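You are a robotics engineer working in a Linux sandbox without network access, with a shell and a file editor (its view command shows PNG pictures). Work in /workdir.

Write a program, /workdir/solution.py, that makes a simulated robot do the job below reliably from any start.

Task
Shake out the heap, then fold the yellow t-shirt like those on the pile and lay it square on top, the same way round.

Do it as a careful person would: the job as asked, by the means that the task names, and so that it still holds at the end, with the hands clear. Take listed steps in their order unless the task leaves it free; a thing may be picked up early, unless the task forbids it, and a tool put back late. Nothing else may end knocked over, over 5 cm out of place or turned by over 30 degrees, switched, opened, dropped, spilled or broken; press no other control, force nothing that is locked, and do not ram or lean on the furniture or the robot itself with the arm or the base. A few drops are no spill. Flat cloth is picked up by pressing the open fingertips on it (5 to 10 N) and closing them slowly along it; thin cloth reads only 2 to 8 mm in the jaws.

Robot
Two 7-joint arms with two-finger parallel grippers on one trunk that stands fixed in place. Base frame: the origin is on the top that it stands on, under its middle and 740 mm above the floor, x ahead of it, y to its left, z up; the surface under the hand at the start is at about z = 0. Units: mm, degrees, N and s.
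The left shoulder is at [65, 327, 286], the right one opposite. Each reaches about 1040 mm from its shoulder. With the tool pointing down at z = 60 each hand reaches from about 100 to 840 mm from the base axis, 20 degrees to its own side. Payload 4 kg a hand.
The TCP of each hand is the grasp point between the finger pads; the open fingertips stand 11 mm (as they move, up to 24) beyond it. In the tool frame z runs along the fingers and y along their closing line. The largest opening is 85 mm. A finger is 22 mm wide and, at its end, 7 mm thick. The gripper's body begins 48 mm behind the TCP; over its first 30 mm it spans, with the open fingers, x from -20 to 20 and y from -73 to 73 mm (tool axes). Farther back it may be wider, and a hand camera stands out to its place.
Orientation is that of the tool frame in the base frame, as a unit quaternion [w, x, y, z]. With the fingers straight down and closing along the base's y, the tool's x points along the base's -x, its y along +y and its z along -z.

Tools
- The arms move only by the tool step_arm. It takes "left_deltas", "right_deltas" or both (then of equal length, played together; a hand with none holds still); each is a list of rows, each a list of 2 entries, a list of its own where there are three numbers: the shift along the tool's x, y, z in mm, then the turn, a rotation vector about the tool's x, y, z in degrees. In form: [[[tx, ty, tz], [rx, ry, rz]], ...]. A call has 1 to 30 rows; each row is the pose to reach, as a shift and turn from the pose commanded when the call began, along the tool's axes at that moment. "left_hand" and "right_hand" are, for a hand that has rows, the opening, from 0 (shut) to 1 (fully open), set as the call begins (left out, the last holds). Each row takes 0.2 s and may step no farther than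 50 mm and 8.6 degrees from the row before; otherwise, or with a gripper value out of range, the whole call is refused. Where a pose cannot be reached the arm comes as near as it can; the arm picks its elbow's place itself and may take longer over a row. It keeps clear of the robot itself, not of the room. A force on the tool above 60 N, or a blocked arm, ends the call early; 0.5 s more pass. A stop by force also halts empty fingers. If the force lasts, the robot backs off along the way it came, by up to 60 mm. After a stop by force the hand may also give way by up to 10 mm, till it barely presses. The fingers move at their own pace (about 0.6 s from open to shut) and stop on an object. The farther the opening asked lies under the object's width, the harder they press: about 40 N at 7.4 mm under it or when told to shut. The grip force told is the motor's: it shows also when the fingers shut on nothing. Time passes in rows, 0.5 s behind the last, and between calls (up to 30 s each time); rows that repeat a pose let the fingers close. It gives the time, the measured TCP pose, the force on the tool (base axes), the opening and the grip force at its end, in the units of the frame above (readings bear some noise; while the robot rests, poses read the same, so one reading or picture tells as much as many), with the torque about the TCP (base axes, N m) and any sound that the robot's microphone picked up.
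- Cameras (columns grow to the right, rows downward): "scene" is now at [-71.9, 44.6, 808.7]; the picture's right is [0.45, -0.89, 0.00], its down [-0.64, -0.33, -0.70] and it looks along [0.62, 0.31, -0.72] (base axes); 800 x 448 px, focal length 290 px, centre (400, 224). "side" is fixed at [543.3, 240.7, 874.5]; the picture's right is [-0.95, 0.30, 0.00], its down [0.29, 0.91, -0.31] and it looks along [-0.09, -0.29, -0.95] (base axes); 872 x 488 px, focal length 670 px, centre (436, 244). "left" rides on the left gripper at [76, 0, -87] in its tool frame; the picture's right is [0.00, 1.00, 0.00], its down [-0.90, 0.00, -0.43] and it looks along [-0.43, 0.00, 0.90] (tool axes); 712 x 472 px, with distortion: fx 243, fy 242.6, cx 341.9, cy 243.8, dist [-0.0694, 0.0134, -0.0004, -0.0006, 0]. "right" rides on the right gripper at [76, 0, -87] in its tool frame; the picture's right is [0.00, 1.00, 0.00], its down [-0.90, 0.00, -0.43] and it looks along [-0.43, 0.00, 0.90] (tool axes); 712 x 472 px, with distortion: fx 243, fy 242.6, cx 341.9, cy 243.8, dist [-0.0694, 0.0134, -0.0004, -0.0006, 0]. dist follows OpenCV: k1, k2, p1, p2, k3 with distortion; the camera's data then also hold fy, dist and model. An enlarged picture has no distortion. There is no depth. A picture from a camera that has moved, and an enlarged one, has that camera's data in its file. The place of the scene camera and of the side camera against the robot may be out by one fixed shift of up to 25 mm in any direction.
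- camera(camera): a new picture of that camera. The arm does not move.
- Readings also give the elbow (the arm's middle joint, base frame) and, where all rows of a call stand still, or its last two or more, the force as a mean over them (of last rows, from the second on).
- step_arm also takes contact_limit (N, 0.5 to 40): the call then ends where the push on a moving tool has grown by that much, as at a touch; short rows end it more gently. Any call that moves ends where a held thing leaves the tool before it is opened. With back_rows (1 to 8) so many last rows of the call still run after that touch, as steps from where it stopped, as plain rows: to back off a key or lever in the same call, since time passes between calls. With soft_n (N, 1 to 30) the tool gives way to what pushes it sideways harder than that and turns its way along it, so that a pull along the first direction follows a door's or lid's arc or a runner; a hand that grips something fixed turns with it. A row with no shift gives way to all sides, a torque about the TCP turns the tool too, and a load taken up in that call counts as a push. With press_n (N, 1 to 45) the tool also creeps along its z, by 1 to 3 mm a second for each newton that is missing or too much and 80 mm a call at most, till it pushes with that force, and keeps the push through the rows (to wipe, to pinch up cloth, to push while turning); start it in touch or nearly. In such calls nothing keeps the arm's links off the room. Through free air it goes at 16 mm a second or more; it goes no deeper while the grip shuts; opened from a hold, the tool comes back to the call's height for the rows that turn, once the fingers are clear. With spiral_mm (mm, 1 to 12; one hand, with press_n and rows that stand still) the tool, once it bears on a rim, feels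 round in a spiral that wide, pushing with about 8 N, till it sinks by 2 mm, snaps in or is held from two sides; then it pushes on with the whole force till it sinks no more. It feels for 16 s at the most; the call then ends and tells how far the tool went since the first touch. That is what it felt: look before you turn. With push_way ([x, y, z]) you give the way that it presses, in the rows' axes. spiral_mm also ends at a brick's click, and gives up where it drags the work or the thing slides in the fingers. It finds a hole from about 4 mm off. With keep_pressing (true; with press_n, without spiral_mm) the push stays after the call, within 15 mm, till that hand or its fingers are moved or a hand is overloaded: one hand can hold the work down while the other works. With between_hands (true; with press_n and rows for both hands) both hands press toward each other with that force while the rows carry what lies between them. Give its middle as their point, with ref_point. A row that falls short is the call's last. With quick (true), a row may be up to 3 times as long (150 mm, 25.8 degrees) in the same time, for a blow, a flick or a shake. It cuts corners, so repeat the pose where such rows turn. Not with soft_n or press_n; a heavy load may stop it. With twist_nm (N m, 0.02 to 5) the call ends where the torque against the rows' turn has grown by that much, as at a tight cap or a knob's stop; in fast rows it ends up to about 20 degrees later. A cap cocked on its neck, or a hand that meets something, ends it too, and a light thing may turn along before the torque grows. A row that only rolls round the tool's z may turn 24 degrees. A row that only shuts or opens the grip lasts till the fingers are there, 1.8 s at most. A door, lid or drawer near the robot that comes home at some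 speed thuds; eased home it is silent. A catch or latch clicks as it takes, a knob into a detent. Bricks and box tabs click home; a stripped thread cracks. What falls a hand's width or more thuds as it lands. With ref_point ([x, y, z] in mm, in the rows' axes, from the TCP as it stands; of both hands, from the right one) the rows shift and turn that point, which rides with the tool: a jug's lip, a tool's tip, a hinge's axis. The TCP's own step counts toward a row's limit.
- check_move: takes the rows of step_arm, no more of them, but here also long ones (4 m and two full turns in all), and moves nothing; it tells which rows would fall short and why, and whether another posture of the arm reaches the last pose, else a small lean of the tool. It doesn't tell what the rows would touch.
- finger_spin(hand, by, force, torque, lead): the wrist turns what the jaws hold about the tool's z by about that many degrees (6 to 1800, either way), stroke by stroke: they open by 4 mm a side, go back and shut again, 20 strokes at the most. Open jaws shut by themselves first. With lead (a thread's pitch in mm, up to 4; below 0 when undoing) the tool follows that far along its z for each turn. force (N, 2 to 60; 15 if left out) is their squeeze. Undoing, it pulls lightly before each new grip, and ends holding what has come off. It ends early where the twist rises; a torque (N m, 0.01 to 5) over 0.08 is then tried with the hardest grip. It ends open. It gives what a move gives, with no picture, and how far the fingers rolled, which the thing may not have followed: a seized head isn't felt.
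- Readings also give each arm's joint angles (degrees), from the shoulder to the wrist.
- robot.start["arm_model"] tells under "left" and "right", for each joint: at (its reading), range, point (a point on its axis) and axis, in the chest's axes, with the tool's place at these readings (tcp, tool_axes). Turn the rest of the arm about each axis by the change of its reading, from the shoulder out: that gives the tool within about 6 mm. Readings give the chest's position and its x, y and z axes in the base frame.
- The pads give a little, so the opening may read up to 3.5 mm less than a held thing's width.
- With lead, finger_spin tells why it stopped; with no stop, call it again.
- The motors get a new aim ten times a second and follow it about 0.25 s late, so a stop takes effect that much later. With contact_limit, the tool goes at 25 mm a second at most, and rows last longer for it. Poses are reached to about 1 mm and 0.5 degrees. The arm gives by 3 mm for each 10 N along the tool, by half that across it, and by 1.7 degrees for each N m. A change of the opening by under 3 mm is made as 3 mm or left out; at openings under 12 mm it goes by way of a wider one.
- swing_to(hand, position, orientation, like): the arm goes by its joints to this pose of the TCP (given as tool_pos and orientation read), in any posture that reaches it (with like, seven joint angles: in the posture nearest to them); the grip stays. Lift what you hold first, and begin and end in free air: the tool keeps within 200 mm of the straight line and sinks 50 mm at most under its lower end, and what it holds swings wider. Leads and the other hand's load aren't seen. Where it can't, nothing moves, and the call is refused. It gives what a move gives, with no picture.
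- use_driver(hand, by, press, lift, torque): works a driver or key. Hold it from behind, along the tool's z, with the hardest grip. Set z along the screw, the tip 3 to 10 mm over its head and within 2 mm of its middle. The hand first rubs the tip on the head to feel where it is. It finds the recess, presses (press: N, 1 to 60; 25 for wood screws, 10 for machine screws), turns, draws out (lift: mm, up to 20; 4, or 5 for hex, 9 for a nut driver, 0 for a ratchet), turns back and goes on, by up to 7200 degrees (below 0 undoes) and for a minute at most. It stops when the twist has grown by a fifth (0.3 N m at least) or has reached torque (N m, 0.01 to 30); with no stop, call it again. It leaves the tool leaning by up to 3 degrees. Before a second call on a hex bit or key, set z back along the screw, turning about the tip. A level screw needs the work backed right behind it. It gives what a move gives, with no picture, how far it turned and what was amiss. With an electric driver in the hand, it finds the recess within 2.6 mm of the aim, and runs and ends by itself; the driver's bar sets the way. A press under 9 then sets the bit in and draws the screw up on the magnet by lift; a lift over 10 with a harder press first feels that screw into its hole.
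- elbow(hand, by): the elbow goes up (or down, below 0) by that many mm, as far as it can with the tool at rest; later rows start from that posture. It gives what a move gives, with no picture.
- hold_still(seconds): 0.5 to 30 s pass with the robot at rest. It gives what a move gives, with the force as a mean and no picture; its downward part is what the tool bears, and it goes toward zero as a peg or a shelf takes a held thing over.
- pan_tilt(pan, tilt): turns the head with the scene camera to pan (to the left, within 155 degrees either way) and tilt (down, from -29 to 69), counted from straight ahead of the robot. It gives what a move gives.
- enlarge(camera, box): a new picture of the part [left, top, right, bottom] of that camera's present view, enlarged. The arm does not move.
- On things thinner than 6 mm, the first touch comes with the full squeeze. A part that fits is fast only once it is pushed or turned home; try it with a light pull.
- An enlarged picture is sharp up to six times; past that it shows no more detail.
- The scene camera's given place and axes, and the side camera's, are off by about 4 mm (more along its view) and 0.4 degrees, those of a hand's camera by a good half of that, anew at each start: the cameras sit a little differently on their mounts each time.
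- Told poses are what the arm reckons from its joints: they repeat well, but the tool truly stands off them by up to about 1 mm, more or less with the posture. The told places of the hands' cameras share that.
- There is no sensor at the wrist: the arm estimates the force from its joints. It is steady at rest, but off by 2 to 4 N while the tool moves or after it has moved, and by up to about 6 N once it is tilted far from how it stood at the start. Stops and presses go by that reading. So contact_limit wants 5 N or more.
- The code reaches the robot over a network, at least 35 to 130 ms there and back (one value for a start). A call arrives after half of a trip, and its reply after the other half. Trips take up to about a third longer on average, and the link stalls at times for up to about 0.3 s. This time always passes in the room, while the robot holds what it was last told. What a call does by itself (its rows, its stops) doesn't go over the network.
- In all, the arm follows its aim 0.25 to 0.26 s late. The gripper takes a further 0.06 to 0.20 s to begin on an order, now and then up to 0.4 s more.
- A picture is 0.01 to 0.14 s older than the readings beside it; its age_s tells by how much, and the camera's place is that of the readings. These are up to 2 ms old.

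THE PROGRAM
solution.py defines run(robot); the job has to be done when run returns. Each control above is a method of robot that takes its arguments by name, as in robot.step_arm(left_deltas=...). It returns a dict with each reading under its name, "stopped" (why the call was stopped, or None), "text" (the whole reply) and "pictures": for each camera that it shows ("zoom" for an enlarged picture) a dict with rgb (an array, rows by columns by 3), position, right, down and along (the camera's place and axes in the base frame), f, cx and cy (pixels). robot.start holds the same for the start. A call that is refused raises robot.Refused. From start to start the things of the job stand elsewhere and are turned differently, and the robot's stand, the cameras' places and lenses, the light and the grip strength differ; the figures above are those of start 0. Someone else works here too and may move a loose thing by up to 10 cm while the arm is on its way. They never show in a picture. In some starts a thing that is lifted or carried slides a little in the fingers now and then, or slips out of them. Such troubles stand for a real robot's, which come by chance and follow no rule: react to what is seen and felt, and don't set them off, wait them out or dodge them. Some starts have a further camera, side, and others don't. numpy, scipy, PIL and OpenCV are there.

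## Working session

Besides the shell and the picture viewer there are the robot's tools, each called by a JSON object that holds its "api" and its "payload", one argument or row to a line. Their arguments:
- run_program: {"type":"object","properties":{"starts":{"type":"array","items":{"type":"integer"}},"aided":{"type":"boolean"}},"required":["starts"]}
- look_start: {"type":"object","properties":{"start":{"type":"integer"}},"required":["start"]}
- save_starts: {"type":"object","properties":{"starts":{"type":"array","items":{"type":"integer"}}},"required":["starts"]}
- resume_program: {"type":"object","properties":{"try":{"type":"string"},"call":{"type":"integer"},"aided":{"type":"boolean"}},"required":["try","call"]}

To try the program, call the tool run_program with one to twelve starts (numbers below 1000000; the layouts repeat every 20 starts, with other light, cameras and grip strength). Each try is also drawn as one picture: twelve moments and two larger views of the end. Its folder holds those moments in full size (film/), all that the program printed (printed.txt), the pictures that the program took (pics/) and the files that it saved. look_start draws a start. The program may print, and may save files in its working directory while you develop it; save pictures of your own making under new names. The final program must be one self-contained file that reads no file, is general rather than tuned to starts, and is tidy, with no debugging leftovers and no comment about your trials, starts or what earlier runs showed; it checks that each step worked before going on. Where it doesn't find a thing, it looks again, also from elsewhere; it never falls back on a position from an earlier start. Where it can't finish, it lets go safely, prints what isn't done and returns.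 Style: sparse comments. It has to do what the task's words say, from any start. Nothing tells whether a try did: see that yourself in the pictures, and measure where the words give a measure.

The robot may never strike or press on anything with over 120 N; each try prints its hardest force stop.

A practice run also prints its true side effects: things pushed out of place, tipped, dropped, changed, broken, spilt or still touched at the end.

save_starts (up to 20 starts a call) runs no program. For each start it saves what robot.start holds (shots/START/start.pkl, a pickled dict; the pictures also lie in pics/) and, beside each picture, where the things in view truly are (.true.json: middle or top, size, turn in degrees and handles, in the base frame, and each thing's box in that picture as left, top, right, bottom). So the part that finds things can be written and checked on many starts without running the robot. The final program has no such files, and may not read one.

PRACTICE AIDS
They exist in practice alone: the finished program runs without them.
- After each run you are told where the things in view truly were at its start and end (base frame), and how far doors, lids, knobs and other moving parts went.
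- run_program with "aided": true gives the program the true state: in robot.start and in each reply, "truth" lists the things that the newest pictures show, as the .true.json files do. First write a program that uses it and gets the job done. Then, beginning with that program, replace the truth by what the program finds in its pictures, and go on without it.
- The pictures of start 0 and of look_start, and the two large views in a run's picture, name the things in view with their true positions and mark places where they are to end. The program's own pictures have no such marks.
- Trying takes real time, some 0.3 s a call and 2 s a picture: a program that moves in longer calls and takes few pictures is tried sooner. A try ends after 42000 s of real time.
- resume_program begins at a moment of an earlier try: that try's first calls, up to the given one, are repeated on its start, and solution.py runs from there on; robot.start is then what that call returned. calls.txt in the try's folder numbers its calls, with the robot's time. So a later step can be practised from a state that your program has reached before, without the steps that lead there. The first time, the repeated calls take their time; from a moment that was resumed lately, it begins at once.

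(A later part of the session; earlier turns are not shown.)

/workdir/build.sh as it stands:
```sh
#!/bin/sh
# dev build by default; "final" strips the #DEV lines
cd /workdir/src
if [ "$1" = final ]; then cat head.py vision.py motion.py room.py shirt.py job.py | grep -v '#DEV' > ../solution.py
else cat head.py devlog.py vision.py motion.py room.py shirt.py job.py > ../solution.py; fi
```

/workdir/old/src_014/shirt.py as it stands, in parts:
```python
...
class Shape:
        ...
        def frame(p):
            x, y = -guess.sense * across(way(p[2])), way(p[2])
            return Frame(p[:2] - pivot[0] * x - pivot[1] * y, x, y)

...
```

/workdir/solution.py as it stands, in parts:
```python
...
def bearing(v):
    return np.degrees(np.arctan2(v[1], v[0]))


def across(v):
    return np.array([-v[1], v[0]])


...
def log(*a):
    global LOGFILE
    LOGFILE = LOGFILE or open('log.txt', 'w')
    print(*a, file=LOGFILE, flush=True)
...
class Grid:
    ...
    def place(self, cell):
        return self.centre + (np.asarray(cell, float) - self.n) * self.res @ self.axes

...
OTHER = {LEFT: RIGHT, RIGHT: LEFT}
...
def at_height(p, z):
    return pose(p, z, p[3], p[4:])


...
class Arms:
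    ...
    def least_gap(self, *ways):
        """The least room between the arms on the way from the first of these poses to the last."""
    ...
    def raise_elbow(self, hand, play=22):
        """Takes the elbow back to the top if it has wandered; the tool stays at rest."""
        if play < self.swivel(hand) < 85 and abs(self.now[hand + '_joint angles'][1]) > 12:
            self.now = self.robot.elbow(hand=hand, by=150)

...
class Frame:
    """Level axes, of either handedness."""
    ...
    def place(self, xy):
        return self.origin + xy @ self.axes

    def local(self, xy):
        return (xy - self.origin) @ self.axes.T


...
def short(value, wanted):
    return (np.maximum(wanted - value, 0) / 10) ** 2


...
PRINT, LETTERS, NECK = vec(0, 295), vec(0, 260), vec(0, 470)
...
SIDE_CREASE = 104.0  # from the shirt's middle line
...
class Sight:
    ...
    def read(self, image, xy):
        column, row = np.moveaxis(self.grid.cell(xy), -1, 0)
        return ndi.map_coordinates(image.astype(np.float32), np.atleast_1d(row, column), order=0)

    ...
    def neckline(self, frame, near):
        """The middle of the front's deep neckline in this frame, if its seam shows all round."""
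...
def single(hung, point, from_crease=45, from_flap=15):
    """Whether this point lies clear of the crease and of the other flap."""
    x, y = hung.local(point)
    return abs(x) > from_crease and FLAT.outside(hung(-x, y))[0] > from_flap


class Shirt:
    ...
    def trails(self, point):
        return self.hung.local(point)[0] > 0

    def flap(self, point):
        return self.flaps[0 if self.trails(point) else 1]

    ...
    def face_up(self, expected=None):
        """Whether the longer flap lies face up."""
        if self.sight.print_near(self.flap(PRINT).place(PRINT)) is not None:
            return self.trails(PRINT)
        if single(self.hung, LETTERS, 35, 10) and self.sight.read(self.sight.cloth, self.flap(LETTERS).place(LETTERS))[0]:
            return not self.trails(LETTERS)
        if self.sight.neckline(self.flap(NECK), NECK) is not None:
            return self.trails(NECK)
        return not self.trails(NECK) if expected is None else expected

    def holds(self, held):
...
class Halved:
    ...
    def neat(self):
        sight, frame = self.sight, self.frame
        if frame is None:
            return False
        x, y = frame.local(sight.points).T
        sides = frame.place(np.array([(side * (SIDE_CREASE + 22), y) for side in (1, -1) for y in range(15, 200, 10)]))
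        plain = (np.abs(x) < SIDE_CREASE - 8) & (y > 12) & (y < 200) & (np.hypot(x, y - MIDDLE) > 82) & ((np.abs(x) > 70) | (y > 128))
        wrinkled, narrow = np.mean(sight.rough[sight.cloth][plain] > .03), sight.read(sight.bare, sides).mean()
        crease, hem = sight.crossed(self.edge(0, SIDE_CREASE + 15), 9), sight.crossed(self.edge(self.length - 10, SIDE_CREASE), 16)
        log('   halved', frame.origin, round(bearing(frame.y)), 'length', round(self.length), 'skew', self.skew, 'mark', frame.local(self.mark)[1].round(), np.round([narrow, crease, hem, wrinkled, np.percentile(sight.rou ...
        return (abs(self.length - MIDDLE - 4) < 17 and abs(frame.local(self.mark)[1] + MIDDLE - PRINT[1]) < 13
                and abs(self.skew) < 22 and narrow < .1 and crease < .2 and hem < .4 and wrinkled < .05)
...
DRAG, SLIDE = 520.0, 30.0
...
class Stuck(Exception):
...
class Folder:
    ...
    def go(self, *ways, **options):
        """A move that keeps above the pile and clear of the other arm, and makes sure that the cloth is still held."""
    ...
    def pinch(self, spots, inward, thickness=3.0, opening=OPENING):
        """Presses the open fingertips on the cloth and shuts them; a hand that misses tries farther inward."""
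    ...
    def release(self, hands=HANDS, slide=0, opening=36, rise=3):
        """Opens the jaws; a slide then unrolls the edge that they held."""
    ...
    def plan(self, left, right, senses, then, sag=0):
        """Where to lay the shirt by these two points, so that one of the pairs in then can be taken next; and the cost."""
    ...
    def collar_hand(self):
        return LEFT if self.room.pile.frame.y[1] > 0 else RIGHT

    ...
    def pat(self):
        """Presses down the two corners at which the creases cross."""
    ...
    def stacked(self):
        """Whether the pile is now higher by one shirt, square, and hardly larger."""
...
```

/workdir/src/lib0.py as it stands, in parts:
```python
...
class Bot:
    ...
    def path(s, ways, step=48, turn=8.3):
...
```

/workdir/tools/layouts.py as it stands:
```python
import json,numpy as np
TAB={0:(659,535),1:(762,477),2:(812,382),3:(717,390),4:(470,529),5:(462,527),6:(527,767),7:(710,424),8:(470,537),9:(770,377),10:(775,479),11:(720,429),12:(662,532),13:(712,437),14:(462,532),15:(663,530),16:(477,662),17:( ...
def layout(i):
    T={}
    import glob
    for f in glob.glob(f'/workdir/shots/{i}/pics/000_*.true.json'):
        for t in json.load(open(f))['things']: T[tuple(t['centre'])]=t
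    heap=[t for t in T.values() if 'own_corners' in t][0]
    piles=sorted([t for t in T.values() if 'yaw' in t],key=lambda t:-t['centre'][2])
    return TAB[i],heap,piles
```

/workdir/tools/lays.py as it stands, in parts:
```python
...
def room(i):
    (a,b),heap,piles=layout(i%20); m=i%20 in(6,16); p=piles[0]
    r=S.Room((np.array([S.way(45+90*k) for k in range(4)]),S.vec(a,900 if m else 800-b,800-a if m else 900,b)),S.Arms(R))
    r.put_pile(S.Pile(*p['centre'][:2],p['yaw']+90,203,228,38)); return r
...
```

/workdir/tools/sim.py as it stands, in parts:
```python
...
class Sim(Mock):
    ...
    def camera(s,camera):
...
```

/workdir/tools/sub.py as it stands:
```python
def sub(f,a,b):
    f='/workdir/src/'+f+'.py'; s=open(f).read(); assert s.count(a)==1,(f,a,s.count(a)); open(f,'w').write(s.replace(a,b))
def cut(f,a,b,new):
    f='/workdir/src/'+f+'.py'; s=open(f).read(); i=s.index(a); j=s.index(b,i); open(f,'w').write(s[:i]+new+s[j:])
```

```bash
cd /workdir && python3 - <<'E'
import sys; sys.path.insert(0,'tools')
from sub import *
sub('shirt','''        if single(self.hung, LETTERS, 35, 10) and self.sight.read(self.sight.cloth, self.flap(LETTERS).place(LETTERS))[0]:
            return not self.trails(LETTERS)
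        if self.sight.neckline(self.flap(NECK), NECK) is not None:
            return self.trails(NECK)
        return not self.trails(NECK) if expected is None else expected
''','''        if single(self.hung, LETTERS, 35, 45) and self.sight.read(self.sight.cloth, self.flap(LETTERS).place(LETTERS))[0]:
            return not self.trails(LETTERS)
        if expected is not None:
            return expected
        return self.trails(NECK) == (self.sight.neckline(self.flap(NECK), NECK) is not None)
''')
sub('shirt','MIDDLE - PRINT[1]) < 13','MIDDLE - PRINT[1]) < 16')
E
cat > src/xt.py <<'E'

PATIENCE = 335.0
BASE = TUCK
_plan = Folder.tuck_plan
def tuck_plan(self, frame, length, *choice):
    out = _plan(self, frame, length, *choice)
    self.__dict__.setdefault('chosen', []).append((out[2], choice))
    return out
Folder.tuck_plan = tuck_plan
VARIANTS = dict(
    base={}, taut=dict(span=12), slack=dict(span=-14), low=dict(dz=-18), high=dict(dz=18), fast=dict(steps=(46, 46)), out=dict(lean=-12), inw=dict(lean=12),
    drag=dict(path=((125, 385), (15, 262), (-132, 205), (-45, 125), (55, 36), (88, 20))),
    deep=dict(path=((92, 396), (11, 335), (-118, 180), (-37, 110), (55, 36), (88, 20))),
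    roll=dict(roll=True))
def shot(self, tag):
    r = self.arms.robot
    r.camera(camera='side' if 'side' in r.start['pictures'] else 'scene')
    T = r.truth; f = self.room.pile.frame
    log('SHOT', tag, T['top_z'], np.hstack([f.local(np.array(T['corners'])[:, :2]) * [self.side_ * f.sense * -1, 1], np.array(T['corners'])[:, 2:]]).astype(int).tolist(),
        (f.local(np.array(T['neck'])[:2]) * [self.side_ * f.sense * -1, 1]).astype(int).tolist())
def trial(self, frame, length, choice, name, path=BASE, span=0, dz=0, lean=0, steps=(28, 32), roll=False, first=False):
    global TUCK
    TUCK = path
    tuck = _plan(self, frame, length, *choice)[4]
    TUCK = BASE
    y, top = self.room.pile.frame.y, self.collar_hand()
    for i, poses in enumerate(tuck):
        for h in HANDS:
            poses[h][:2] += y * span / 2 * (1 if h == top else -1)
            poses[h][2] += dz / 2 * (-1 if h == top else 1) * (i < 4)
            poses[h][4:] += y * lean * (i < 4)
    gap = self.arms.least_gap({}, *tuck)
    if gap < 4:
        log('SKIP', name, gap); return
    if not first:
        self.go(tuck[0], step=70)
        for hand in HANDS: self.arms.raise_elbow(hand)
    self.go(*tuck[:1] * 3, *tuck[1:3], step=steps[0])
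    shot(self, name + ' mid')
    self.go(*tuck[3:], *([tuck[4], tuck[3], tuck[2], *tuck[3:]] if roll else []), step=steps[1])
    shot(self, name + ' end')
def stack(self, frame, length):
    global SNAP, TUCK, SIDE_CREASE
    arms, pile, top = self.arms, self.room.pile, self.collar_hand()
    choices = itertools.product((1, -1), itertools.product((0, 180), repeat=2), (8, 18), (None, bearing(pile.frame.x)))
    best = 60, None
    for cost, side, spots, carry, tuck in sorted((self.tuck_plan(frame, length, *choice) for choice in choices), key=lambda plan: plan[0]):
        if cost < best[0]:
            gap = arms.least_gap(spots, *carry, *tuck)
            best = min(best, (cost + short(gap, 30) + 60 * (gap < 4), side, spots, carry, tuck), key=lambda plan: plan[0])
    if best[1] is None:
        return False
    cost, side, spots, carry, tuck = best
    choice = next(c for s, c in self.chosen if s is spots); self.side_ = side; SNAP = False
    log('   stack', round(cost, 1), 'side', side, choice, 'gap', round(arms.least_gap(spots, *carry, *tuck)), *spots.values(), '|', *tuck[2].values(), '|', *tuck[-1].values())
    log('   in-plane', [np.round([t[h][4:] @ pile.frame.y for t in tuck]).tolist() for h in (OTHER[top], top)])
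    self.pinch(spots, {top: -frame.y, OTHER[top]: frame.y}, thickness=6)
    self.go(*carry, step=70)
    self.over_pile = True
    for hand in HANDS: arms.raise_elbow(hand)
    rng = np.random.default_rng(int(abs(arms.robot.start['left_tool_pos'][0]) * 10))
    for i, name in enumerate(['base', *rng.permutation(list(VARIANTS)[1:]), 'base']):
        trial(self, frame, length, choice, name, first=i == 0, **VARIANTS[name])
    self.release(slide=across(pile.frame.y) * side * SLIDE, opening=28, rise=1)
    self.stacked()
    shot(self, 'released')
    d = 18
    SIDE_CREASE -= d
    again = [(x - d * k, z - d * j) for (x, z), k, j in zip(BASE, (0, 0, 0, .5, 1, 1), (1, 1, 1, .5, 0, 0))]
    TUCK = again
    on = Frame(pile.frame(0, 5 - length / 2), pile.frame.x, pile.frame.y)
    best = 90, None
    for cost, side, spots, carry, tuck in sorted((self.tuck_plan(on, length, side, *c) for c in itertools.product(itertools.product((0, 180), repeat=2), (8, 18), (None, bearing(pile.frame.x)))), key=lambda plan: plan[0]):
        gap = arms.least_gap({h: at_height(p, 50) for h, p in spots.items()}, *carry, *tuck)
        best = min(best, (cost * .3 + short(gap, 30) + 90 * (gap < 4), side, spots, carry, tuck), key=lambda plan: plan[0])
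    if best[1] is None: raise Stuck('no second tuck')
    cost, side, spots, carry, tuck = best
    log('   again', cost, *spots.values())
    self.pinch(spots, {top: -pile.frame.y, OTHER[top]: pile.frame.y}, thickness=self.room.top + 13)
    self.go(*carry, step=70)
    shot(self, 'again hang')
    for hand in HANDS: arms.raise_elbow(hand)
    self.go(*tuck[:1] * 3, *tuck[1:3], step=28)
    shot(self, 'again mid')
    self.go(*tuck[3:], step=32)
    shot(self, 'again end')
    self.release(slide=across(pile.frame.y) * side * SLIDE, opening=28, rise=1)
    self.pat()
    self.stacked()
    shot(self, 'again released')
    raise Stuck('experiment over')
def guarded(self, frame, length):
    try: return stack(self, frame, length)
    except (Lost, self.arms.robot.Refused) as e:
        if not self.over_pile: raise
        log('LOST in experiment', e); raise Stuck('experiment lost')
Folder.stack = guarded
E
./build.sh && cat src/xt.py >> solution.py && cat tools/allsim.sh && ls tools && sed -n 1,200p tools/sim.py 2>/dev/null | head -150
```

```text
#!/bin/bash
# usage: allsim.sh list...
export OMP_NUM_THREADS=1 OPENBLAS_NUM_THREADS=1
cd /workdir; printf '%s\n' "$@" | xargs -P2 -n1 python tools/sim.py 2>&1 | grep -v '^Not done' | cut -c1-420
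allsim.sh
brief.sh
cases.pkl
cases.py
coll.py
crop.py
drift.py
emu.py
ends.py
env.py
final.py
fits.py
geo.py
heights.py
landing.py
layouts.py
lays.py
look1.py
looks.py
mock.py
packets.py
plans.py
plans2.py
reach.py
sheet.py
sim.py
simx.py
sub.py
t_lay.py
t_mock.py
t_pile.py
t_table.py
tables.pkl
tails.py
tops.py
tuckfilm.py
"Kinematic robot + geometric cloth + renderer: for logic and reach tests only."
import sys,numpy as np,cv2,inspect; sys.path[:0]=['/workdir','/workdir/tools']
import solution as S
from mock import Mock,Refused,Rot
from layouts import layout
class Sim(Mock):
    def __init__(s,i,slips=()):
        super().__init__(i%20); s.rng=np.random.default_rng(i); s.slips=list(slips); s.start.pop('truth')
        (a,b),heap,piles=layout(i%20); m=i%20 in(6,16)
        s.N=np.array([S.way(45+90*k) for k in range(4)]); s.o=S.vec(a,900 if m else 800-b,800-a if m else 900,b)
        p=piles[0]; s.pile=S.Pile(*p['centre'][:2],p['yaw']+90,202,230,36); s.top=41
        r=11.; gx,gy=np.meshgrid(np.arange(-26,26),np.arange(0,44)); cells=[(x,y) for x,y in zip(gx.ravel(),gy.ravel()) if cv2.pointPolygonTest(S.OUTLINE.astype(np.float32),(float((x+.5)*r),float((y+.5)*r)),False)>0]
        idx={}; s.Q=np.array([[idx.setdefault((x+i_,y+j),len(idx)) for i_,j in((0,0),(1,0),(1,1),(0,1))] for x,y in cells])
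        s.M=np.array(list(idx),float)*r; c=s.M[s.Q].mean(1); s.ink=(np.abs(c[:,0])<33)&(c[:,1]>275)&(c[:,1]<345)&(np.arange(len(c))%2==0)|(np.abs(c[:,0])<55)&(np.abs(c[:,1]-260)<5)
        ang=s.rng.uniform(0,6.3); R=np.array([[np.cos(ang),np.sin(ang)],[-np.sin(ang),np.cos(ang)]]); P=(s.M-s.rng.uniform((-100,120),(100,350)))@R
        tri=lambda v,w:np.abs((v+w)%(4*w)-2*w)-w
        Z=tri(P,95); Z*=(np.abs(Z).max(1)/(S.norm(Z)+1e-6)*(.85+.25*np.sin(3*np.arctan2(Z[:,1],Z[:,0]))))[:,None]; s.X=np.c_[Z+heap['centre'][:2],np.full(len(P),30.)]; s.layer=s.rng.random(len(P)); s.held={}; s.heap=True; s.film=[]; s.chain=None; s.face=1; s.packet=False; s.done=False
        s.base={c:s.start['pictures'][c] for c in('scene','left','right')}; s.rays={}; s.mingap=999; s.maxsw=0
    def tipframe(s,h):
        p,R,_,_=s.A[h].fk(s.q[h]); return p+R[:,2]*24,R
    def cloth(s):
        if not s.held or s.packet: return
        hs=[h for h in S.HANDS if h in s.held]; t=np.array([s.tipframe(h)[0] for h in hs]); m=np.array([s.held[h] for h in hs]); head=t.mean(0)
        if s.chain is None:
            if t[:,2].min()<115: return
            if len(hs)==1:
                d=s.M-m[0]; s.r=S.norm(d); tail=s.r.argmax()
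                if abs(m[0,0])>200 and s.rng.random()<.25: tail=S.norm(s.M-(-np.sign(m[0,0])*275,371)).argmin()
                s.r=np.minimum(s.r,s.r[tail]-.3*S.norm(s.M-s.M[tail])).clip(0); b=d@S.across(S.unit(d[tail])); s.lat=55*np.sin(b/90)*np.minimum(1,(s.r[tail]+20-s.r)/110)*np.minimum(1,s.r/150+.1); s.flap=np.ones(len(d)); s.r*=.97
            else:
                hung=S.hanging(*m); x,y=hung.local(s.M).T; s.r=np.abs(x)-19; s.lat=y; s.flap=np.sign(x+1e-6); s.sense=hung.sense
            away=S.unit((s.X[s.r.argmax()]-head)[:2]); s.chain=head+np.arange(0,s.r.max()+20,10)[:,None]*S.vec(away,0)
        C=s.chain; old=C[0].copy()
        for k in np.linspace(0,1,8)[1:]:
            C[0]=old+(head-old)*k
            for j in range(1,len(C)):
                z=max(C[j-1,2]-10,2); h=np.sqrt(max(100-(C[j-1,2]-z)**2,0)); v=C[j,:2]-C[j-1,:2]
                if S.norm(v)<1e-3: v=(old-head)[:2]+1e-6
                if len(hs)==2: n=S.across(S.unit((t[0]-t[1])[:2])); v=n*(np.sign(v@n) or 1)
                C[j]=S.vec(C[j-1,:2]+S.unit(v)*h,z)
        if len(hs)==2 and head[2]<60:
            n=S.across(S.unit((t[0]-t[1])[:2])); n*=np.sign((C[-1]-head)[:2]@n); C[:]=S.vec(head[:2],2)+np.arange(len(C))[:,None]*10*S.vec(n,0)
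        tr=S.unit((C[-1]-C[0])[:2]+1e-6); U=S.unit((t[0]-t[1])[:2]) if len(hs)==2 else S.across(tr)
        s.X=np.stack([np.interp(s.r,np.arange(len(C))*10,C[:,j]) for j in range(3)],1)+s.lat[:,None]*S.vec(U,0)+np.minimum(s.r,0)[:,None]*S.vec(tr,0); s.heap=False
        s.layer=s.flap*(s.sense*np.sign(S.across(tr)@U)*s.face) if len(hs)==2 else s.rng.random(len(s.M))
    def close(s,h,w):
        t,R=s.tipframe(h); loc=(s.X-t)@R
        ids=np.flatnonzero((np.abs(loc[:,0])<13)&(np.abs(loc[:,1])<w/2+2)&(loc[:,2]<(70 if s.heap else 16))&(loc[:,2]>-30))
        if not len(ids): s.w[h]=0.; S.log('      mock miss',h,t); return
        s.packet='stack' in [f.function for f in inspect.stack()]
        ids=ids[s.layer[ids]>=s.layer[ids].max()-1e-6]; n=ids[S.norm(loc[ids,:2]).argmin()]
        s.held[h]=S.vec(s.rng.choice([-1,1])*s.rng.uniform(20,100),s.rng.uniform(60,160)) if s.heap else s.M[n]; s.w[h]=4.; s.chain=None
        P=s.X[s.Q[(s.Q==n).any(1)][0]]; s.face=np.sign(np.cross(P[2]-P[0],P[3]-P[1])[2]) or 1
        if 'take_tail' in [f.function for f in inspect.stack()]:
            c=S.OUTLINE[S.norm(S.OUTLINE-s.held[h]).argmin()]; s.held[h]=c+S.unit(S.vec(0,238)-c)*25
        S.log('      mock grip',h,s.held[h],len(ids),'face',s.face)
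    def drop(s,h):
        if s.held.pop(h,None) is None: return
        s.chain=None
        if s.packet:
            s.packet=False; s.held={}; t=s.tipframe(h)[0]; tri=lambda v,w:np.abs((v-w)%(4*w)-2*w)-w
            if s.pile.distance(t[:2])<30 and t[2]<100: s.X=np.c_[s.pile.frame.place(np.c_[tri(s.M[:,0],103),np.abs(s.M[:,1]-238)-119]),np.full(len(s.M),56.)]; s.layer=(s.M[:,1]>238)+2.*(np.abs(s.M[:,0])<103); s.done=True; s.top=63
        elif not s.held and s.X[:,2].max()>20:
            z=s.X[:,2]; s.X[:,:2]+=np.c_[np.sin(z/37),np.cos(z/29)]*np.minimum(z-2,45)[:,None]; s.X[:,2]=np.minimum(z,12)
    def taut(s):
        if len(s.held)<2 or s.packet: return -1e9
        return S.norm(s.tipframe('left')[0]-s.tipframe('right')[0])-S.norm(s.held['left']-s.held['right'])
    def elbow(s,hand,by):
        a=s.A[hand]; q=s.q[hand]; p,R,P,_=a.fk(q); z0=P[3][2]
        for _ in range(60):
            t,M,P,A=a.fk(q); n=np.linalg.svd(np.vstack([np.cross(A,t-P).T,300*A.T]))[2][-1]
            c=[a.ik(p,Rot.from_matrix(R),q+k*.04*n) for k in(1,-1)]; c=[x for x,e in c if e<1.5]
            best=max(c+[q],key=lambda x:a.fk(x)[2][3][2])
            if best is q or a.fk(best)[2][3][2]>z0+by: break
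            q=best
        s.t+=1+np.degrees(np.abs(q-s.q[hand])).max()/40; s.q[hand]=q; return s.read()
    def step_arm(s,**kw):
        hs=[h for h in s.A if h+'_deltas' in kw]; n=len(kw[hs[0]+'_deltas']); assert 1<=n<=30
        k=3 if kw.get('quick') else 1; txt=''; stop=None
        assert not(kw.get('quick') and ('press_n' in kw or 'contact_limit' in kw))
        base={h:s.A[h].fk(s.q[h])[:2] for h in hs}; prev={h:(np.zeros(3),Rot.identity()) for h in hs}; shut=[]
        for h in s.A:
            if h+'_hand' in kw:
                assert h in hs and 0<=kw[h+'_hand']<=1
                if kw[h+'_hand']==0: shut.append(h)
                else: s.w[h]=85*kw[h+'_hand']; s.drop(h)
        for h in shut:
            if h not in s.held: s.close(h,s.w[h])
        for i in range(n):
            dt=.2
            for h in hs:
                t,r=kw[h+'_deltas'][i]; t=np.array(t); r=Rot.from_rotvec(r,degrees=True); d=np.linalg.norm(t-prev[h][0])
                if d>50*k or np.degrees((prev[h][1].inv()*r).magnitude())>8.6*k: s.bad.append((round(s.t),'REFUSED')); raise Refused(f'row {i} {d} {np.degrees((prev[h][1].inv()*r).magnitude())}')
                if 'contact_limit' in kw: dt=max(dt,d/25)
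                prev[h]=(t,r); p,R=base[h]; q0=s.q[h].copy()
                q,e=s.A[h].ik(p+R@t,Rot.from_matrix(R)*r,q0); dq=np.degrees(np.abs(q-q0)).max(); dt=max(dt,dq/60); s.q[h]=q; s.maxsw=max(s.maxsw,abs(np.degrees(q[2])))
                if dq>18 and 'fast' not in txt: txt+=f'\n{h} fast {dq:.0f}'
                if e>3 and 'short' not in txt: txt+=f'\n{h} short row {i} by {e:.0f} q {np.degrees(q).round()}'
                tip=s.tipframe(h)[0]
                if s.pile.distance(tip[:2])<14 and tip[2]<40 or tip[2]<-6: txt+=f'\n{h} HITS at {tip}'
            s.cloth(); s.t+=dt
            d,m=s.sep(); s.mingap=min(s.mingap,d)
            if (d<0 or m<0) and 'close' not in txt: txt+=f'\nrow {i} close: arms {d:.0f} mast {m:.0f}'
            if 'contact_limit' in kw and s.taut()>-5: stop='touch'; break
            if 'contact_limit' in kw and len(hs)==1 and not s.held and s.w[hs[0]]==0 and s.pile.distance(s.tipframe(hs[0])[0][:2])<0 and s.tipframe(hs[0])[0][2]<41:
                h=hs[0]; p,R=s.A[h].fk(s.q[h])[:2]; s.q[h],_=s.A[h].ik(S.vec(p[:2],65),Rot.from_matrix(R),s.q[h]); stop='touch'; txt=''; break
            if s.taut()>60: txt+=f'\nTORN {s.taut():.0f}'; s.drop('left'); s.w['left']=0.
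            if s.slips and s.t>s.slips[0] and s.held: s.slips.pop(0); h=s.rng.choice(list(s.held)); s.drop(h); s.w[h]=0.; stop='left the tool'; break
        if txt: s.bad.append((round(s.t),txt))
        s.t+=.5; L=s.read(txt); L['stopped']=stop
        return L
    def render(s,pic,cam):
        H,W=pic['rgb'].shape[:2]
        if cam not in s.rays:
            uv=np.stack(np.meshgrid(np.arange(W)+.5,np.arange(H)+.5),-1).reshape(-1,1,2).astype(np.float32)
            K=np.array([[pic['f'],0,pic['cx']],[0,pic.get('fy',pic['f']),pic['cy']],[0,0,1]]); s.rays[cam]=cv2.undistortPoints(uv,K,np.array([0]*5 if pic.get('dist') is None else pic['dist'],float)).reshape(H,W,2)
        r=s.rays[cam]; C=np.array(pic['position']); D=r[...,:1]*pic['right']+r[...,1:]*pic['down']+pic['along']; at=lambda z:C[:2]+D[...,:2]*((z-C[2])/np.minimum(D[...,2:],-1e-3))
        im=np.where(((s.o-at(0)@s.N.T).min(-1)>0)[...,None],[200,203,200],s.rng.normal(0,12,(H,W,1))+[150,125,130]).clip(0,255).astype(np.uint8)
        for z in(8,22,36): im[s.pile.distance(at(z))<0]=(235,175,40)
        l=s.pile.frame.local(at(36)); im[(S.norm(l-(0,-50))<32)&(np.sin(l[...,0]/3)>0)]=(150,140,100)
        u,v=S.project(pic,s.X); P=s.X[s.Q]; nrm=np.cross(P[:,2]-P[:,0],P[:,3]-P[:,1]); front=((C-P[:,0])*nrm).sum(1)>0
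        for j in np.argsort(np.maximum(P[:,:,2].mean(1)-14,0)*1e3+s.layer[s.Q].mean(1)):
            q=s.Q[j]
            if u[q].min()<-2000: continue
            cv2.fillConvexPoly(im,(np.c_[u[q]-.5,v[q]-.5]*8).astype(np.int32),(130,130,110) if front[j] and s.ink[j] else (240,180,42) if front[j] else (236,176,40),8,3)
        im[S.covered(pic)>0]=30; return cv2.GaussianBlur(im,(0,0),.7)
    def camera(s,camera):
        pic=dict(s.base[camera])
        for k in('position','right','down','along'): pic[k]=np.array(pic[k],float)
        if camera!='scene':
            p,R,_,_=s.A[camera].fk(s.q[camera]); pic.update(position=p+R@[76,0,-87],right=R@[0,1,0],down=R@[-.903,0,-.43],along=R@[-.43,0,.903])
        pic['rgb']=s.render(pic,camera)
        if not s.film or s.film[-1][0]!=round(s.t):
            top=dict(position=S.vec(380,100,1500),right=S.vec(0,-1,0),down=S.vec(-1,0,0),along=S.vec(0,0,-1),f=380,cx=150,cy=130,rgb=np.zeros((260,300,3),np.uint8)); s.film.append((round(s.t),s.render(top,'top')[...,::-1]))
        return {'pictures':{camera:pic},'text':''}
if __name__=='__main__':
    import os,traceback,time; from sheet import sheet
    cv2.setNumThreads(1)
    for a in sys.argv[1:]:
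        i,*slips=map(int,a.split(',')); os.makedirs(f'/tmp/m{i}',exist_ok=True); os.chdir(f'/tmp/m{i}'); S.LOGFILE=None; S.DUMPS[0]=0; S.SNAP=False; m=Sim(i,slips); t0=time.time()
        try: S.run(m)
        except Exception: traceback.print_exc(limit=-4)
        cv2.imwrite('film.png',sheet([f for _,f in m.film],6,300,[t for t,_ in m.film]))
        print(i,'DONE' if m.done else 'no','t',round(m.t),'cpu',round(time.time()-t0),'gap',round(m.mingap),'sw',round(m.maxsw),[x.strip() for x in open('log.txt') if 'LOST' in x],str(m.bad)[:300],flush=True)
```

```bash
cd /workdir && sed -i 's/    T = r.truth; f = self.room.pile.frame/    T = r.truth; f = self.room.pile.frame\n    if not T: return log("SHOT", tag)/' src/xt.py && ./build.sh && cat src/xt.py >> solution.py && tools/allsim.sh 2 3 4 6 9 16 17 19; grep -E "SKIP|again|in-plane|LOST" /tmp/m{2,3,4,6,9,16,17,19}/log.txt | cut -c1-220
```

```text
Traceback (most recent call last):
  File "/workdir/solution.py", line 1611, in trial
    shot(self, name + ' mid')
    ~~~~^^^^^^^^^^^^^^^^^^^^^
  File "/workdir/solution.py", line 1588, in shot
    r.camera(camera='side' if 'side' in r.start['pictures'] else 'scene')
    ~~~~~~~~^^^^^^^^^^^^^^^^^^^^^^^^^^^^^^^^^^^^^^^^^^^^^^^^^^^^^^^^^^^^^
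  File "/workdir/solution.py", line 59, in call
    L = getattr(s.r, name)(**kw); s.n += 1
  File "/workdir/tools/sim.py", line 128, in camera
    pic=dict(s.base[camera])
             ~~~~~~^^^^^^^^
KeyError: 'side'
Traceback (most recent call last):
  File "/workdir/solution.py", line 1611, in trial
    shot(self, name + ' mid')
    ~~~~^^^^^^^^^^^^^^^^^^^^^
  File "/workdir/solution.py", line 1588, in shot
    r.camera(camera='side' if 'side' in r.start['pictures'] else 'scene')
    ~~~~~~~~^^^^^^^^^^^^^^^^^^^^^^^^^^^^^^^^^^^^^^^^^^^^^^^^^^^^^^^^^^^^^
  File "/workdir/solution.py", line 59, in call
    L = getattr(s.r, name)(**kw); s.n += 1
  File "/workdir/tools/sim.py", line 128, in camera
    pic=dict(s.base[camera])
             ~~~~~~^^^^^^^^
KeyError: 'side'
2 no t 170 cpu 11 gap 51 sw 60 [] []
3 no t 181 cpu 11 gap 37 sw 70 [] [(25, '\nright fast 19'), (68, '\nright fast 19')]
Traceback (most recent call last):
  File "/workdir/solution.py", line 1611, in trial
    shot(self, name + ' mid')
    ~~~~^^^^^^^^^^^^^^^^^^^^^
  File "/workdir/solution.py", line 1588, in shot
    r.camera(camera='side' if 'side' in r.start['pictures'] else 'scene')
    ~~~~~~~~^^^^^^^^^^^^^^^^^^^^^^^^^^^^^^^^^^^^^^^^^^^^^^^^^^^^^^^^^^^^^
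  File "/workdir/solution.py", line 59, in call
    L = getattr(s.r, name)(**kw); s.n += 1
  File "/workdir/tools/sim.py", line 128, in camera
    pic=dict(s.base[camera])
             ~~~~~~^^^^^^^^
KeyError: 'side'
6 no t 180 cpu 11 gap 34 sw 120 [] [(29, '\nright fast 42'), (30, '\nright fast 33')]
Traceback (most recent call last):
  File "/workdir/solution.py", line 1611, in trial
    shot(self, name + ' mid')
    ~~~~^^^^^^^^^^^^^^^^^^^^^
  File "/workdir/solution.py", line 1588, in shot
    r.camera(camera='side' if 'side' in r.start['pictures'] else 'scene')
    ~~~~~~~~^^^^^^^^^^^^^^^^^^^^^^^^^^^^^^^^^^^^^^^^^^^^^^^^^^^^^^^^^^^^^
  File "/workdir/solution.py", line 59, in call
    L = getattr(s.r, name)(**kw); s.n += 1
  File "/workdir/tools/sim.py", line 128, in camera
    pic=dict(s.base[camera])
             ~~~~~~^^^^^^^^
KeyError: 'side'
4 no t 172 cpu 11 gap 47 sw 56 [] [(31, '\nright fast 23')]
Traceback (most recent call last):
  File "/workdir/solution.py", line 1611, in trial
    shot(self, name + ' mid')
    ~~~~^^^^^^^^^^^^^^^^^^^^^
  File "/workdir/solution.py", line 1588, in shot
    r.camera(camera='side' if 'side' in r.start['pictures'] else 'scene')
    ~~~~~~~~^^^^^^^^^^^^^^^^^^^^^^^^^^^^^^^^^^^^^^^^^^^^^^^^^^^^^^^^^^^^^
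  File "/workdir/solution.py", line 59, in call
    L = getattr(s.r, name)(**kw); s.n += 1
  File "/workdir/tools/sim.py", line 128, in camera
    pic=dict(s.base[camera])
             ~~~~~~^^^^^^^^
KeyError: 'side'
16 no t 187 cpu 11 gap 45 sw 87 [] [(102, '\nleft fast 20'), (114, '\nright fast 26'), (180, '\nleft fast 19')]
Traceback (most recent call last):
  File "/workdir/solution.py", line 1611, in trial
    shot(self, name + ' mid')
    ~~~~^^^^^^^^^^^^^^^^^^^^^
  File "/workdir/solution.py", line 1588, in shot
    r.camera(camera='side' if 'side' in r.start['pictures'] else 'scene')
    ~~~~~~~~^^^^^^^^^^^^^^^^^^^^^^^^^^^^^^^^^^^^^^^^^^^^^^^^^^^^^^^^^^^^^
  File "/workdir/solution.py", line 59, in call
    L = getattr(s.r, name)(**kw); s.n += 1
  File "/workdir/tools/sim.py", line 128, in camera
    pic=dict(s.base[camera])
             ~~~~~~^^^^^^^^
KeyError: 'side'
9 no t 226 cpu 13 gap 51 sw 63 [] [(25, '\nright fast 21')]
Traceback (most recent call last):
  File "/workdir/solution.py", line 1611, in trial
    shot(self, name + ' mid')
    ~~~~^^^^^^^^^^^^^^^^^^^^^
  File "/workdir/solution.py", line 1588, in shot
    r.camera(camera='side' if 'side' in r.start['pictures'] else 'scene')
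    ~~~~~~~~^^^^^^^^^^^^^^^^^^^^^^^^^^^^^^^^^^^^^^^^^^^^^^^^^^^^^^^^^^^^^
  File "/workdir/solution.py", line 59, in call
    L = getattr(s.r, name)(**kw); s.n += 1
  File "/workdir/tools/sim.py", line 128, in camera
    pic=dict(s.base[camera])
             ~~~~~~^^^^^^^^
KeyError: 'side'
17 no t 227 cpu 13 gap 51 sw 52 [] [(30, '\nright fast 18')]
Traceback (most recent call last):
  File "/workdir/solution.py", line 1611, in trial
    shot(self, name + ' mid')
    ~~~~^^^^^^^^^^^^^^^^^^^^^
  File "/workdir/solution.py", line 1588, in shot
    r.camera(camera='side' if 'side' in r.start['pictures'] else 'scene')
    ~~~~~~~~^^^^^^^^^^^^^^^^^^^^^^^^^^^^^^^^^^^^^^^^^^^^^^^^^^^^^^^^^^^^^
  File "/workdir/solution.py", line 59, in call
    L = getattr(s.r, name)(**kw); s.n += 1
  File "/workdir/tools/sim.py", line 128, in camera
    pic=dict(s.base[camera])
             ~~~~~~^^^^^^^^
KeyError: 'side'
19 no t 379 cpu 19 gap 51 sw 72 [] []
/tmp/m2/log.txt:   in-plane [[30.0, 32.0, 36.0, 28.0, 8.0, 8.0], [-8.0, -8.0, -8.0, -8.0, -8.0, -8.0]]
/tmp/m3/log.txt:   in-plane [[8.0, 8.0, 8.0, 8.0, 8.0, 8.0], [-5.0, -8.0, -8.0, -8.0, -8.0, -8.0]]
/tmp/m4/log.txt:   in-plane [[8.0, 8.0, 8.0, 8.0, 8.0, 8.0], [-8.0, -8.0, -8.0, 4.0, 5.0, 1.0]]
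/tmp/m6/log.txt:   in-plane [[8.0, 8.0, 8.0, 8.0, 8.0, 8.0], [-8.0, -8.0, -8.0, -8.0, -8.0, -8.0]]
/tmp/m9/log.txt:   in-plane [[8.0, 8.0, 27.0, 8.0, 8.0, 8.0], [-8.0, -8.0, -8.0, -8.0, -8.0, -8.0]]
/tmp/m16/log.txt:   in-plane [[8.0, 8.0, 8.0, 8.0, 8.0, 7.0], [-9.0, -9.0, -9.0, -8.0, -8.0, -8.0]]
/tmp/m17/log.txt:   in-plane [[8.0, 8.0, 8.0, 8.0, 8.0, 8.0], [-8.0, -8.0, -8.0, 1.0, 8.0, 4.0]]
/tmp/m19/log.txt:   in-plane [[40.0, 32.0, 18.0, 21.0, 26.0, 29.0], [-7.0, -8.0, -8.0, -8.0, -8.0, -8.0]]
```

```bash
cd /workdir && sed -i "s/s.start.pop('truth')/s.start.pop('truth'); s.start['pictures'].pop('side',None)/" tools/sim.py && tools/allsim.sh 2 3 4 6 9 16 17 0; grep -E "SKIP|again|LOST" /tmp/m{2,3,4,6,9,16,17,0}/log.txt | cut -c1-220
```

```text
3 DONE t 237 cpu 14 gap -81 sw 111 ['LOST in experiment a hand did not get there'] [(25, '\nright fast 19'), (68, '\nright fast 19'), (201, '\nrow 7 close: arms -3 mast 69'), (205, '\nrow 0 close: arms -3 mast 69'), (209, '\nrow 5 close: arms -9 mast 82'), (213, '\nrow 0 close: arms -17 mast 70'), (221, '\nrow 4 close: arms -3 mast 109'), (225, '\nrow 0 close: arms -11 mast 91\nle
2 DONE t 312 cpu 21 gap 20 sw 150 [] []
4 DONE t 338 cpu 22 gap 17 sw 173 [] [(31, '\nright fast 23'), (188, '\nleft fast 29'), (195, '\nleft fast 22'), (197, '\nleft fast 20'), (211, '\nleft fast 18'), (213, '\nleft fast 22'), (220, '\nleft fast 20'), (222, '\nleft fast 19'), (229, '\nleft fast 18'), (231, '\nleft fast 26'), (242, '\nleft fast 21'), (244, '\nleft fast 35'),
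6 DONE t 327 cpu 21 gap 34 sw 120 [] [(29, '\nright fast 42'), (30, '\nright fast 33')]
9 DONE t 371 cpu 24 gap -62 sw 77 [] [(25, '\nright fast 21'), (274, '\nrow 7 close: arms -9 mast 70'), (277, '\nrow 0 close: arms -9 mast 70'), (282, '\nleft fast 21\nrow 5 close: arms -27 mast 88')]
16 DONE t 345 cpu 22 gap 45 sw 87 [] [(102, '\nleft fast 20'), (114, '\nright fast 26'), (180, '\nleft fast 19'), (207, '\nright fast 25'), (257, '\nright fast 18')]
0 DONE t 284 cpu 19 gap 20 sw 168 [] [(216, '\nleft fast 19'), (222, '\nleft fast 27'), (225, '\nleft fast 28'), (234, '\nleft fast 22'), (243, '\nleft fast 19'), (249, '\nleft fast 32'), (252, '\nleft fast 27'), (258, '\nleft fast 18'), (261, '\nleft fast 22'), (268, '\nleft fast 23')]
17 DONE t 393 cpu 25 gap 10 sw 172 [] [(30, '\nright fast 18'), (246, '\nleft short row 7 by 78 q [173. -34.  87. 141.  48.  55. -85.]\nleft fast 95'), (248, '\nleft fast 18'), (255, '\nleft fast 24'), (257, '\nleft fast 27'), (265, '\nleft fast 32\nleft short row 7 by 67 q [173. -19. 104. 141.  31.  40. -59.]'), (267, '\nleft fast 21')
/tmp/m2/log.txt:SKIP drag 2.8830371985175844
/tmp/m2/log.txt:   again 31.515681820010744 [235. 590.   0. 125.   3.  -4.] [335. 447.   0. 107.  -7.  25.]
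/tmp/m2/log.txt:SHOT again hang
/tmp/m2/log.txt:SHOT again mid
/tmp/m2/log.txt:SHOT again end
/tmp/m2/log.txt:SHOT again released
/tmp/m3/log.txt:SKIP out -34.73811176520479
/tmp/m3/log.txt:LOST in experiment a hand did not get there
/tmp/m4/log.txt:   again 38.311878964077195 [246. 236.   0. 116.  -6.  12.] [299.  70.   0. -72.  -2.   5.]
/tmp/m4/log.txt:SHOT again hang
/tmp/m4/log.txt:SHOT again mid
/tmp/m4/log.txt:SHOT again end
/tmp/m4/log.txt:SHOT again released
/tmp/m6/log.txt:   again 22.15410042121968 [555. -72.   0.  55.  -3.  -4.] [ 455. -215.    0. -125.    3.    4.]
/tmp/m6/log.txt:SHOT again hang
/tmp/m6/log.txt:SHOT again mid
/tmp/m6/log.txt:SHOT again end
/tmp/m6/log.txt:SHOT again released
/tmp/m9/log.txt:SKIP out -18.79889930309703
/tmp/m9/log.txt:   again 28.455351912327522 [199. 528.   0. 130.   9. -11.] [311. 395.   0. 120.  -8.  13.]
/tmp/m9/log.txt:SHOT again hang
/tmp/m9/log.txt:SHOT again mid
/tmp/m9/log.txt:SHOT again end
/tmp/m9/log.txt:SHOT again released
/tmp/m16/log.txt:   again 25.56891512092921 [435. -68.   0.  48.  -3.  -4.] [ 319. -198.    0. -131.    2.    2.]
/tmp/m16/log.txt:SHOT again hang
/tmp/m16/log.txt:SHOT again mid
/tmp/m16/log.txt:SHOT again end
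/tmp/m16/log.txt:SHOT again released
/tmp/m17/log.txt:SKIP out -1.3490864345044997
/tmp/m17/log.txt:   again 36.2630848423527 [ 120.  135.    0. -223.  -10.    9.] [259.  30.   0. -37.  -4.   3.]
/tmp/m17/log.txt:SHOT again hang
/tmp/m17/log.txt:SHOT again mid
/tmp/m17/log.txt:SHOT again end
/tmp/m17/log.txt:SHOT again released
```

```bash
cd /workdir && tools/allsim.sh 1 7 10 11 12 13 15 18 19 5 8 14 | cut -c1-300; for r in runs/018*; do echo $r $(grep -E "advance/stack|stack/raise" $r/log.txt | grep -oE "q\[[^]]*\]" | tr '\n' ' ' | sed -E 's/ +/ /g') | cut -c1-400; done
```

```text
1 DONE t 315 cpu 21 gap 25 sw 53 [] []
7 DONE t 323 cpu 22 gap -10 sw 165 [] [(25, '\nright fast 21'), (195, '\nleft fast 19'), (244, '\nleft fast 22'), (250, '\nrow 9 close: arms -0 mast 118'), (253, '\nleft fast 23'), (256, '\nleft fast 20'), (261, '\nleft fast 23'), (263, '\nleft fast 19'), (278, '\nleft fast 20')]
10 DONE t 327 cpu 22 gap 50 sw 74 [] [(31, '\nright fast 31'), (324, '\nleft fast 19')]
11 DONE t 325 cpu 22 gap -7 sw 77 [] [(25, '\nright fast 21'), (63, '\nright fast 18'), (68, '\nright fast 19'), (234, '\nleft fast 20\nrow 5 close: arms -5 mast 151')]
13 DONE t 334 cpu 20 gap -84 sw 152 ['LOST in experiment a hand did not get there'] [(25, '\nright fast 19'), (302, '\nrow 6 close: arms -3 mast 94'), (311, '\nleft fast 32'), (314, '\nleft fast 19'), (319, '\nleft fast 18'), (325, '\nleft fast 22\nleft short row 8 by 19 q [-172.  -53.  -81.  138.  
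12 DONE t 325 cpu 21 gap 21 sw 168 [] [(248, '\nleft fast 21'), (253, '\nleft fast 28')]
15 DONE t 329 cpu 21 gap 54 sw 163 [] [(203, '\nleft fast 22'), (206, '\nleft fast 21'), (248, '\nrow 13 close: arms 100 mast -7'), (251, '\nleft fast 27'), (260, '\nleft fast 19'), (263, '\nleft fast 23'), (269, '\nleft fast 19'), (277, '\nleft fast 25')]
18 DONE t 321 cpu 21 gap 31 sw 71 [] [(31, '\nright fast 28'), (69, '\nright fast 18'), (318, '\nleft fast 20')]
5 DONE t 356 cpu 21 gap 16 sw 173 [] [(31, '\nright fast 25'), (174, '\nleft fast 24'), (182, '\nleft fast 18'), (184, '\nleft fast 19'), (192, '\nleft fast 24'), (195, '\nleft fast 26'), (215, '\nleft fast 18'), (235, '\nleft fast 19'), (246, '\nleft fast 18'), (254, '\nleft fast 21'), (257, '\nlef
19 DONE t 519 cpu 30 gap 51 sw 72 [] []
8 DONE t 354 cpu 19 gap -34 sw 108 ['LOST in experiment a hand did not get there'] [(30, '\nright fast 19'), (149, '\nleft fast 21'), (186, '\nleft fast 18'), (236, '\nleft HITS at [207.  57.  39.]'), (238, '\nrow 0 close: arms 262 mast -7'), (322, '\nleft fast 22'), (332, '\nrow 2 close: arms 87 ma
14 DONE t 343 cpu 24 gap 21 sw 152 [] [(30, '\nright fast 19'), (187, '\nleft fast 21'), (207, '\nleft fast 27'), (229, '\nleft fast 20'), (245, '\nleft fast 28'), (256, '\nleft fast 22'), (339, '\nleft fast 20')]
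runs/018_start240 q[ 45. -31. 20. 97. 10. 105. 9.] q[ 53. 38. -22. 28. 9. 97. -99.] q[ 68. -37. 74. 112. 31. 74. 30.] q[ 54. 56. -19. 34. 12. 58. -96.] q[ 90. -56. 107. 140. 38. 49. 18.] q[ 50. 59. -21. 55. 11. 67. -99.]
runs/018_start243 q[ 38. -42. 24. 96. 19. 114. -124.] q[ 77. 36. 17. 31. -18. 96. -134.] q[-67. -23. 2. 96. -7. 106. -48.] q[-56. 10. -14. 102. -5. 70. -71.] q[ 65. 54. 18. 32. -24. 72. -120.] q[-68. 23. -9. 138. -2. 38. -53.] q[ 80. 54. 17. 65. -22. 58. -124.]
runs/018_start244 q[ 32. -15. 9. 91. -4. 99. 51.] q[ 50. 18. -5. 58. -5. 99. -131.] q[ 32. -35. -26. 131. -18. 74. 25.] q[ 63. 1. -16. 112. -3. 59. -153.] q[ 7. 21. -17. 138. 2. 28. 51.] q[ 47. 34. -9. 108. -2. 33. -128.]
runs/018_start245 q[ 8. -20. -0. 94. -6. 100. 43.] q[ 47. 32. -20. 37. 6. 106. -114.] q[ 5. -38. -37. 128. -24. 78. 19.] q[ 41. 8. -24. 106. -4. 64. -116.] q[-155. -37. -122. 137. -48. 61. 125.] q[ 43. 44. -18. 87. 7. 48. -113.]
runs/018_start247
runs/018_start248 q[ 32. -33. 19. 100. 1. 96. 31.] q[ 50. 36. -6. 31. -14. 103. -104.] q[ 18. -49. -25. 134. -22. 74. 9.] q[ 47. 12. -9. 102. -18. 63. -94.] q[-60. 36. -28. 138. -12. 38. 89.] q[ 48. 49. -6. 76. -16. 53. -88.]
runs/018_start249 q[ -0. -14. 46. 87. 2. 104. 97.] q[ 88. 40. 30. 34. -8. 74. -121.] q[-21. -10. 34. 87. -2. 104. 104.] q[ 82. 40. 12. 34. 6. 74. -126.] q[-28. 23. 36. 88. -22. 78. 120.] q[ 60. 60. -4. 36. -8. 35. -108.] q[-40. 20. 30. 140. -34. 31. 152.] q[ 70. 69. 3. 30. -6. 71. -119.]
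runs/018_start250 q[ 48. -28. 43. 90. 12. 106. 65.] q[ 71. 36. -2. 30. 9. 97. -139.] q[ -6. -14. 21. 90. -3. 104. 95.] q[-10. 18. 26. 93. -16. 73. 110.] q[ 60. 54. 0. 32. 9. 71. -131.] q[-18. 20. 21. 140. -24. 32. 130.] q[ 60. 53. -8. 66. 1. 56. -134.]
runs/018_start254 q[ 22. -24. 2. 96. -2. 100. 20.] q[ 56. 33. 5. 34. -10. 106. -96.] q[ 15. -26. -48. 123. -18. 69. -15.] q[ 58. 8. 2. 104. -9. 67. -93.] q[-57. 45. -47. 137. 6. 36. 47.] q[ 56. 46. 4. 81. -13. 53. -86.]
runs/018_start256 q[ 27. 34. -40. 37. 16. 106. 81.] q[ 65. -10. 29. 87. 4. 94. -166.] q[ 30. 33. -30. 37. 9. 105. 85.] q[ 35. 55. -26. 30. 14. 80. 88.] q[ 40. 14. 57. 103. -21. 66. -112.] q[ 26. 49. -26. 81. 14. 54. 83.] q[ 52. 21. 34. 140. -47. 22. -109.]
runs/018_start257 q[ 44. -25. 14. 96. 4. 100. 11.] q[ 55. 33. 2. 33. -9. 105. -98.] q[ 40. -20. -33. 126. -8. 65. -28.] q[ 56. 10. -1. 103. -8. 67. -96.] q[-48. 37. -33. 137. -8. 36. 65.] q[ 54. 47. 0. 80. -10. 54. -90.]
runs/018_start258 q[ 6. -21. 29. 93. 3. 102. -114.] q[ 68. 38. 7. 30. -4. 85. -108.] q[ -5. -19. 24. 93. -0. 102. -109.] q[-15. 16. 40. 97. -19. 72. -75.] q[ 65. 57. 8. 37. -4. 44. -106.] q[-20. 23. 33. 140. -32. 38. -55.] q[ 62. 68. 2. 33. -9. 78. -104.]
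```

```bash
cd /workdir && python3 - <<'E'
s=open('src/xt.py').read()
s=s.replace("    if gap < 4:\n        log('SKIP'","    if name != 'base' and (gap < 12 or max(map(self.arms.swivel, HANDS)) > 70):\n        log('SKIP'")
open('src/xt.py','w').write(s)
E
./build.sh && cat src/xt.py >> solution.py && tools/allsim.sh 2 9 11 1 | cut -c1-300
```

```text
2 DONE t 312 cpu 21 gap 20 sw 150 [] []
9 DONE t 371 cpu 24 gap -62 sw 77 [] [(25, '\nright fast 21'), (274, '\nrow 7 close: arms -9 mast 70'), (277, '\nrow 0 close: arms -9 mast 70'), (282, '\nleft fast 21\nrow 5 close: arms -27 mast 88')]
11 DONE t 325 cpu 22 gap -7 sw 77 [] [(25, '\nright fast 21'), (63, '\nright fast 18'), (68, '\nright fast 19'), (234, '\nleft fast 20\nrow 5 close: arms -5 mast 151')]
1 DONE t 315 cpu 21 gap 25 sw 53 [] []
```

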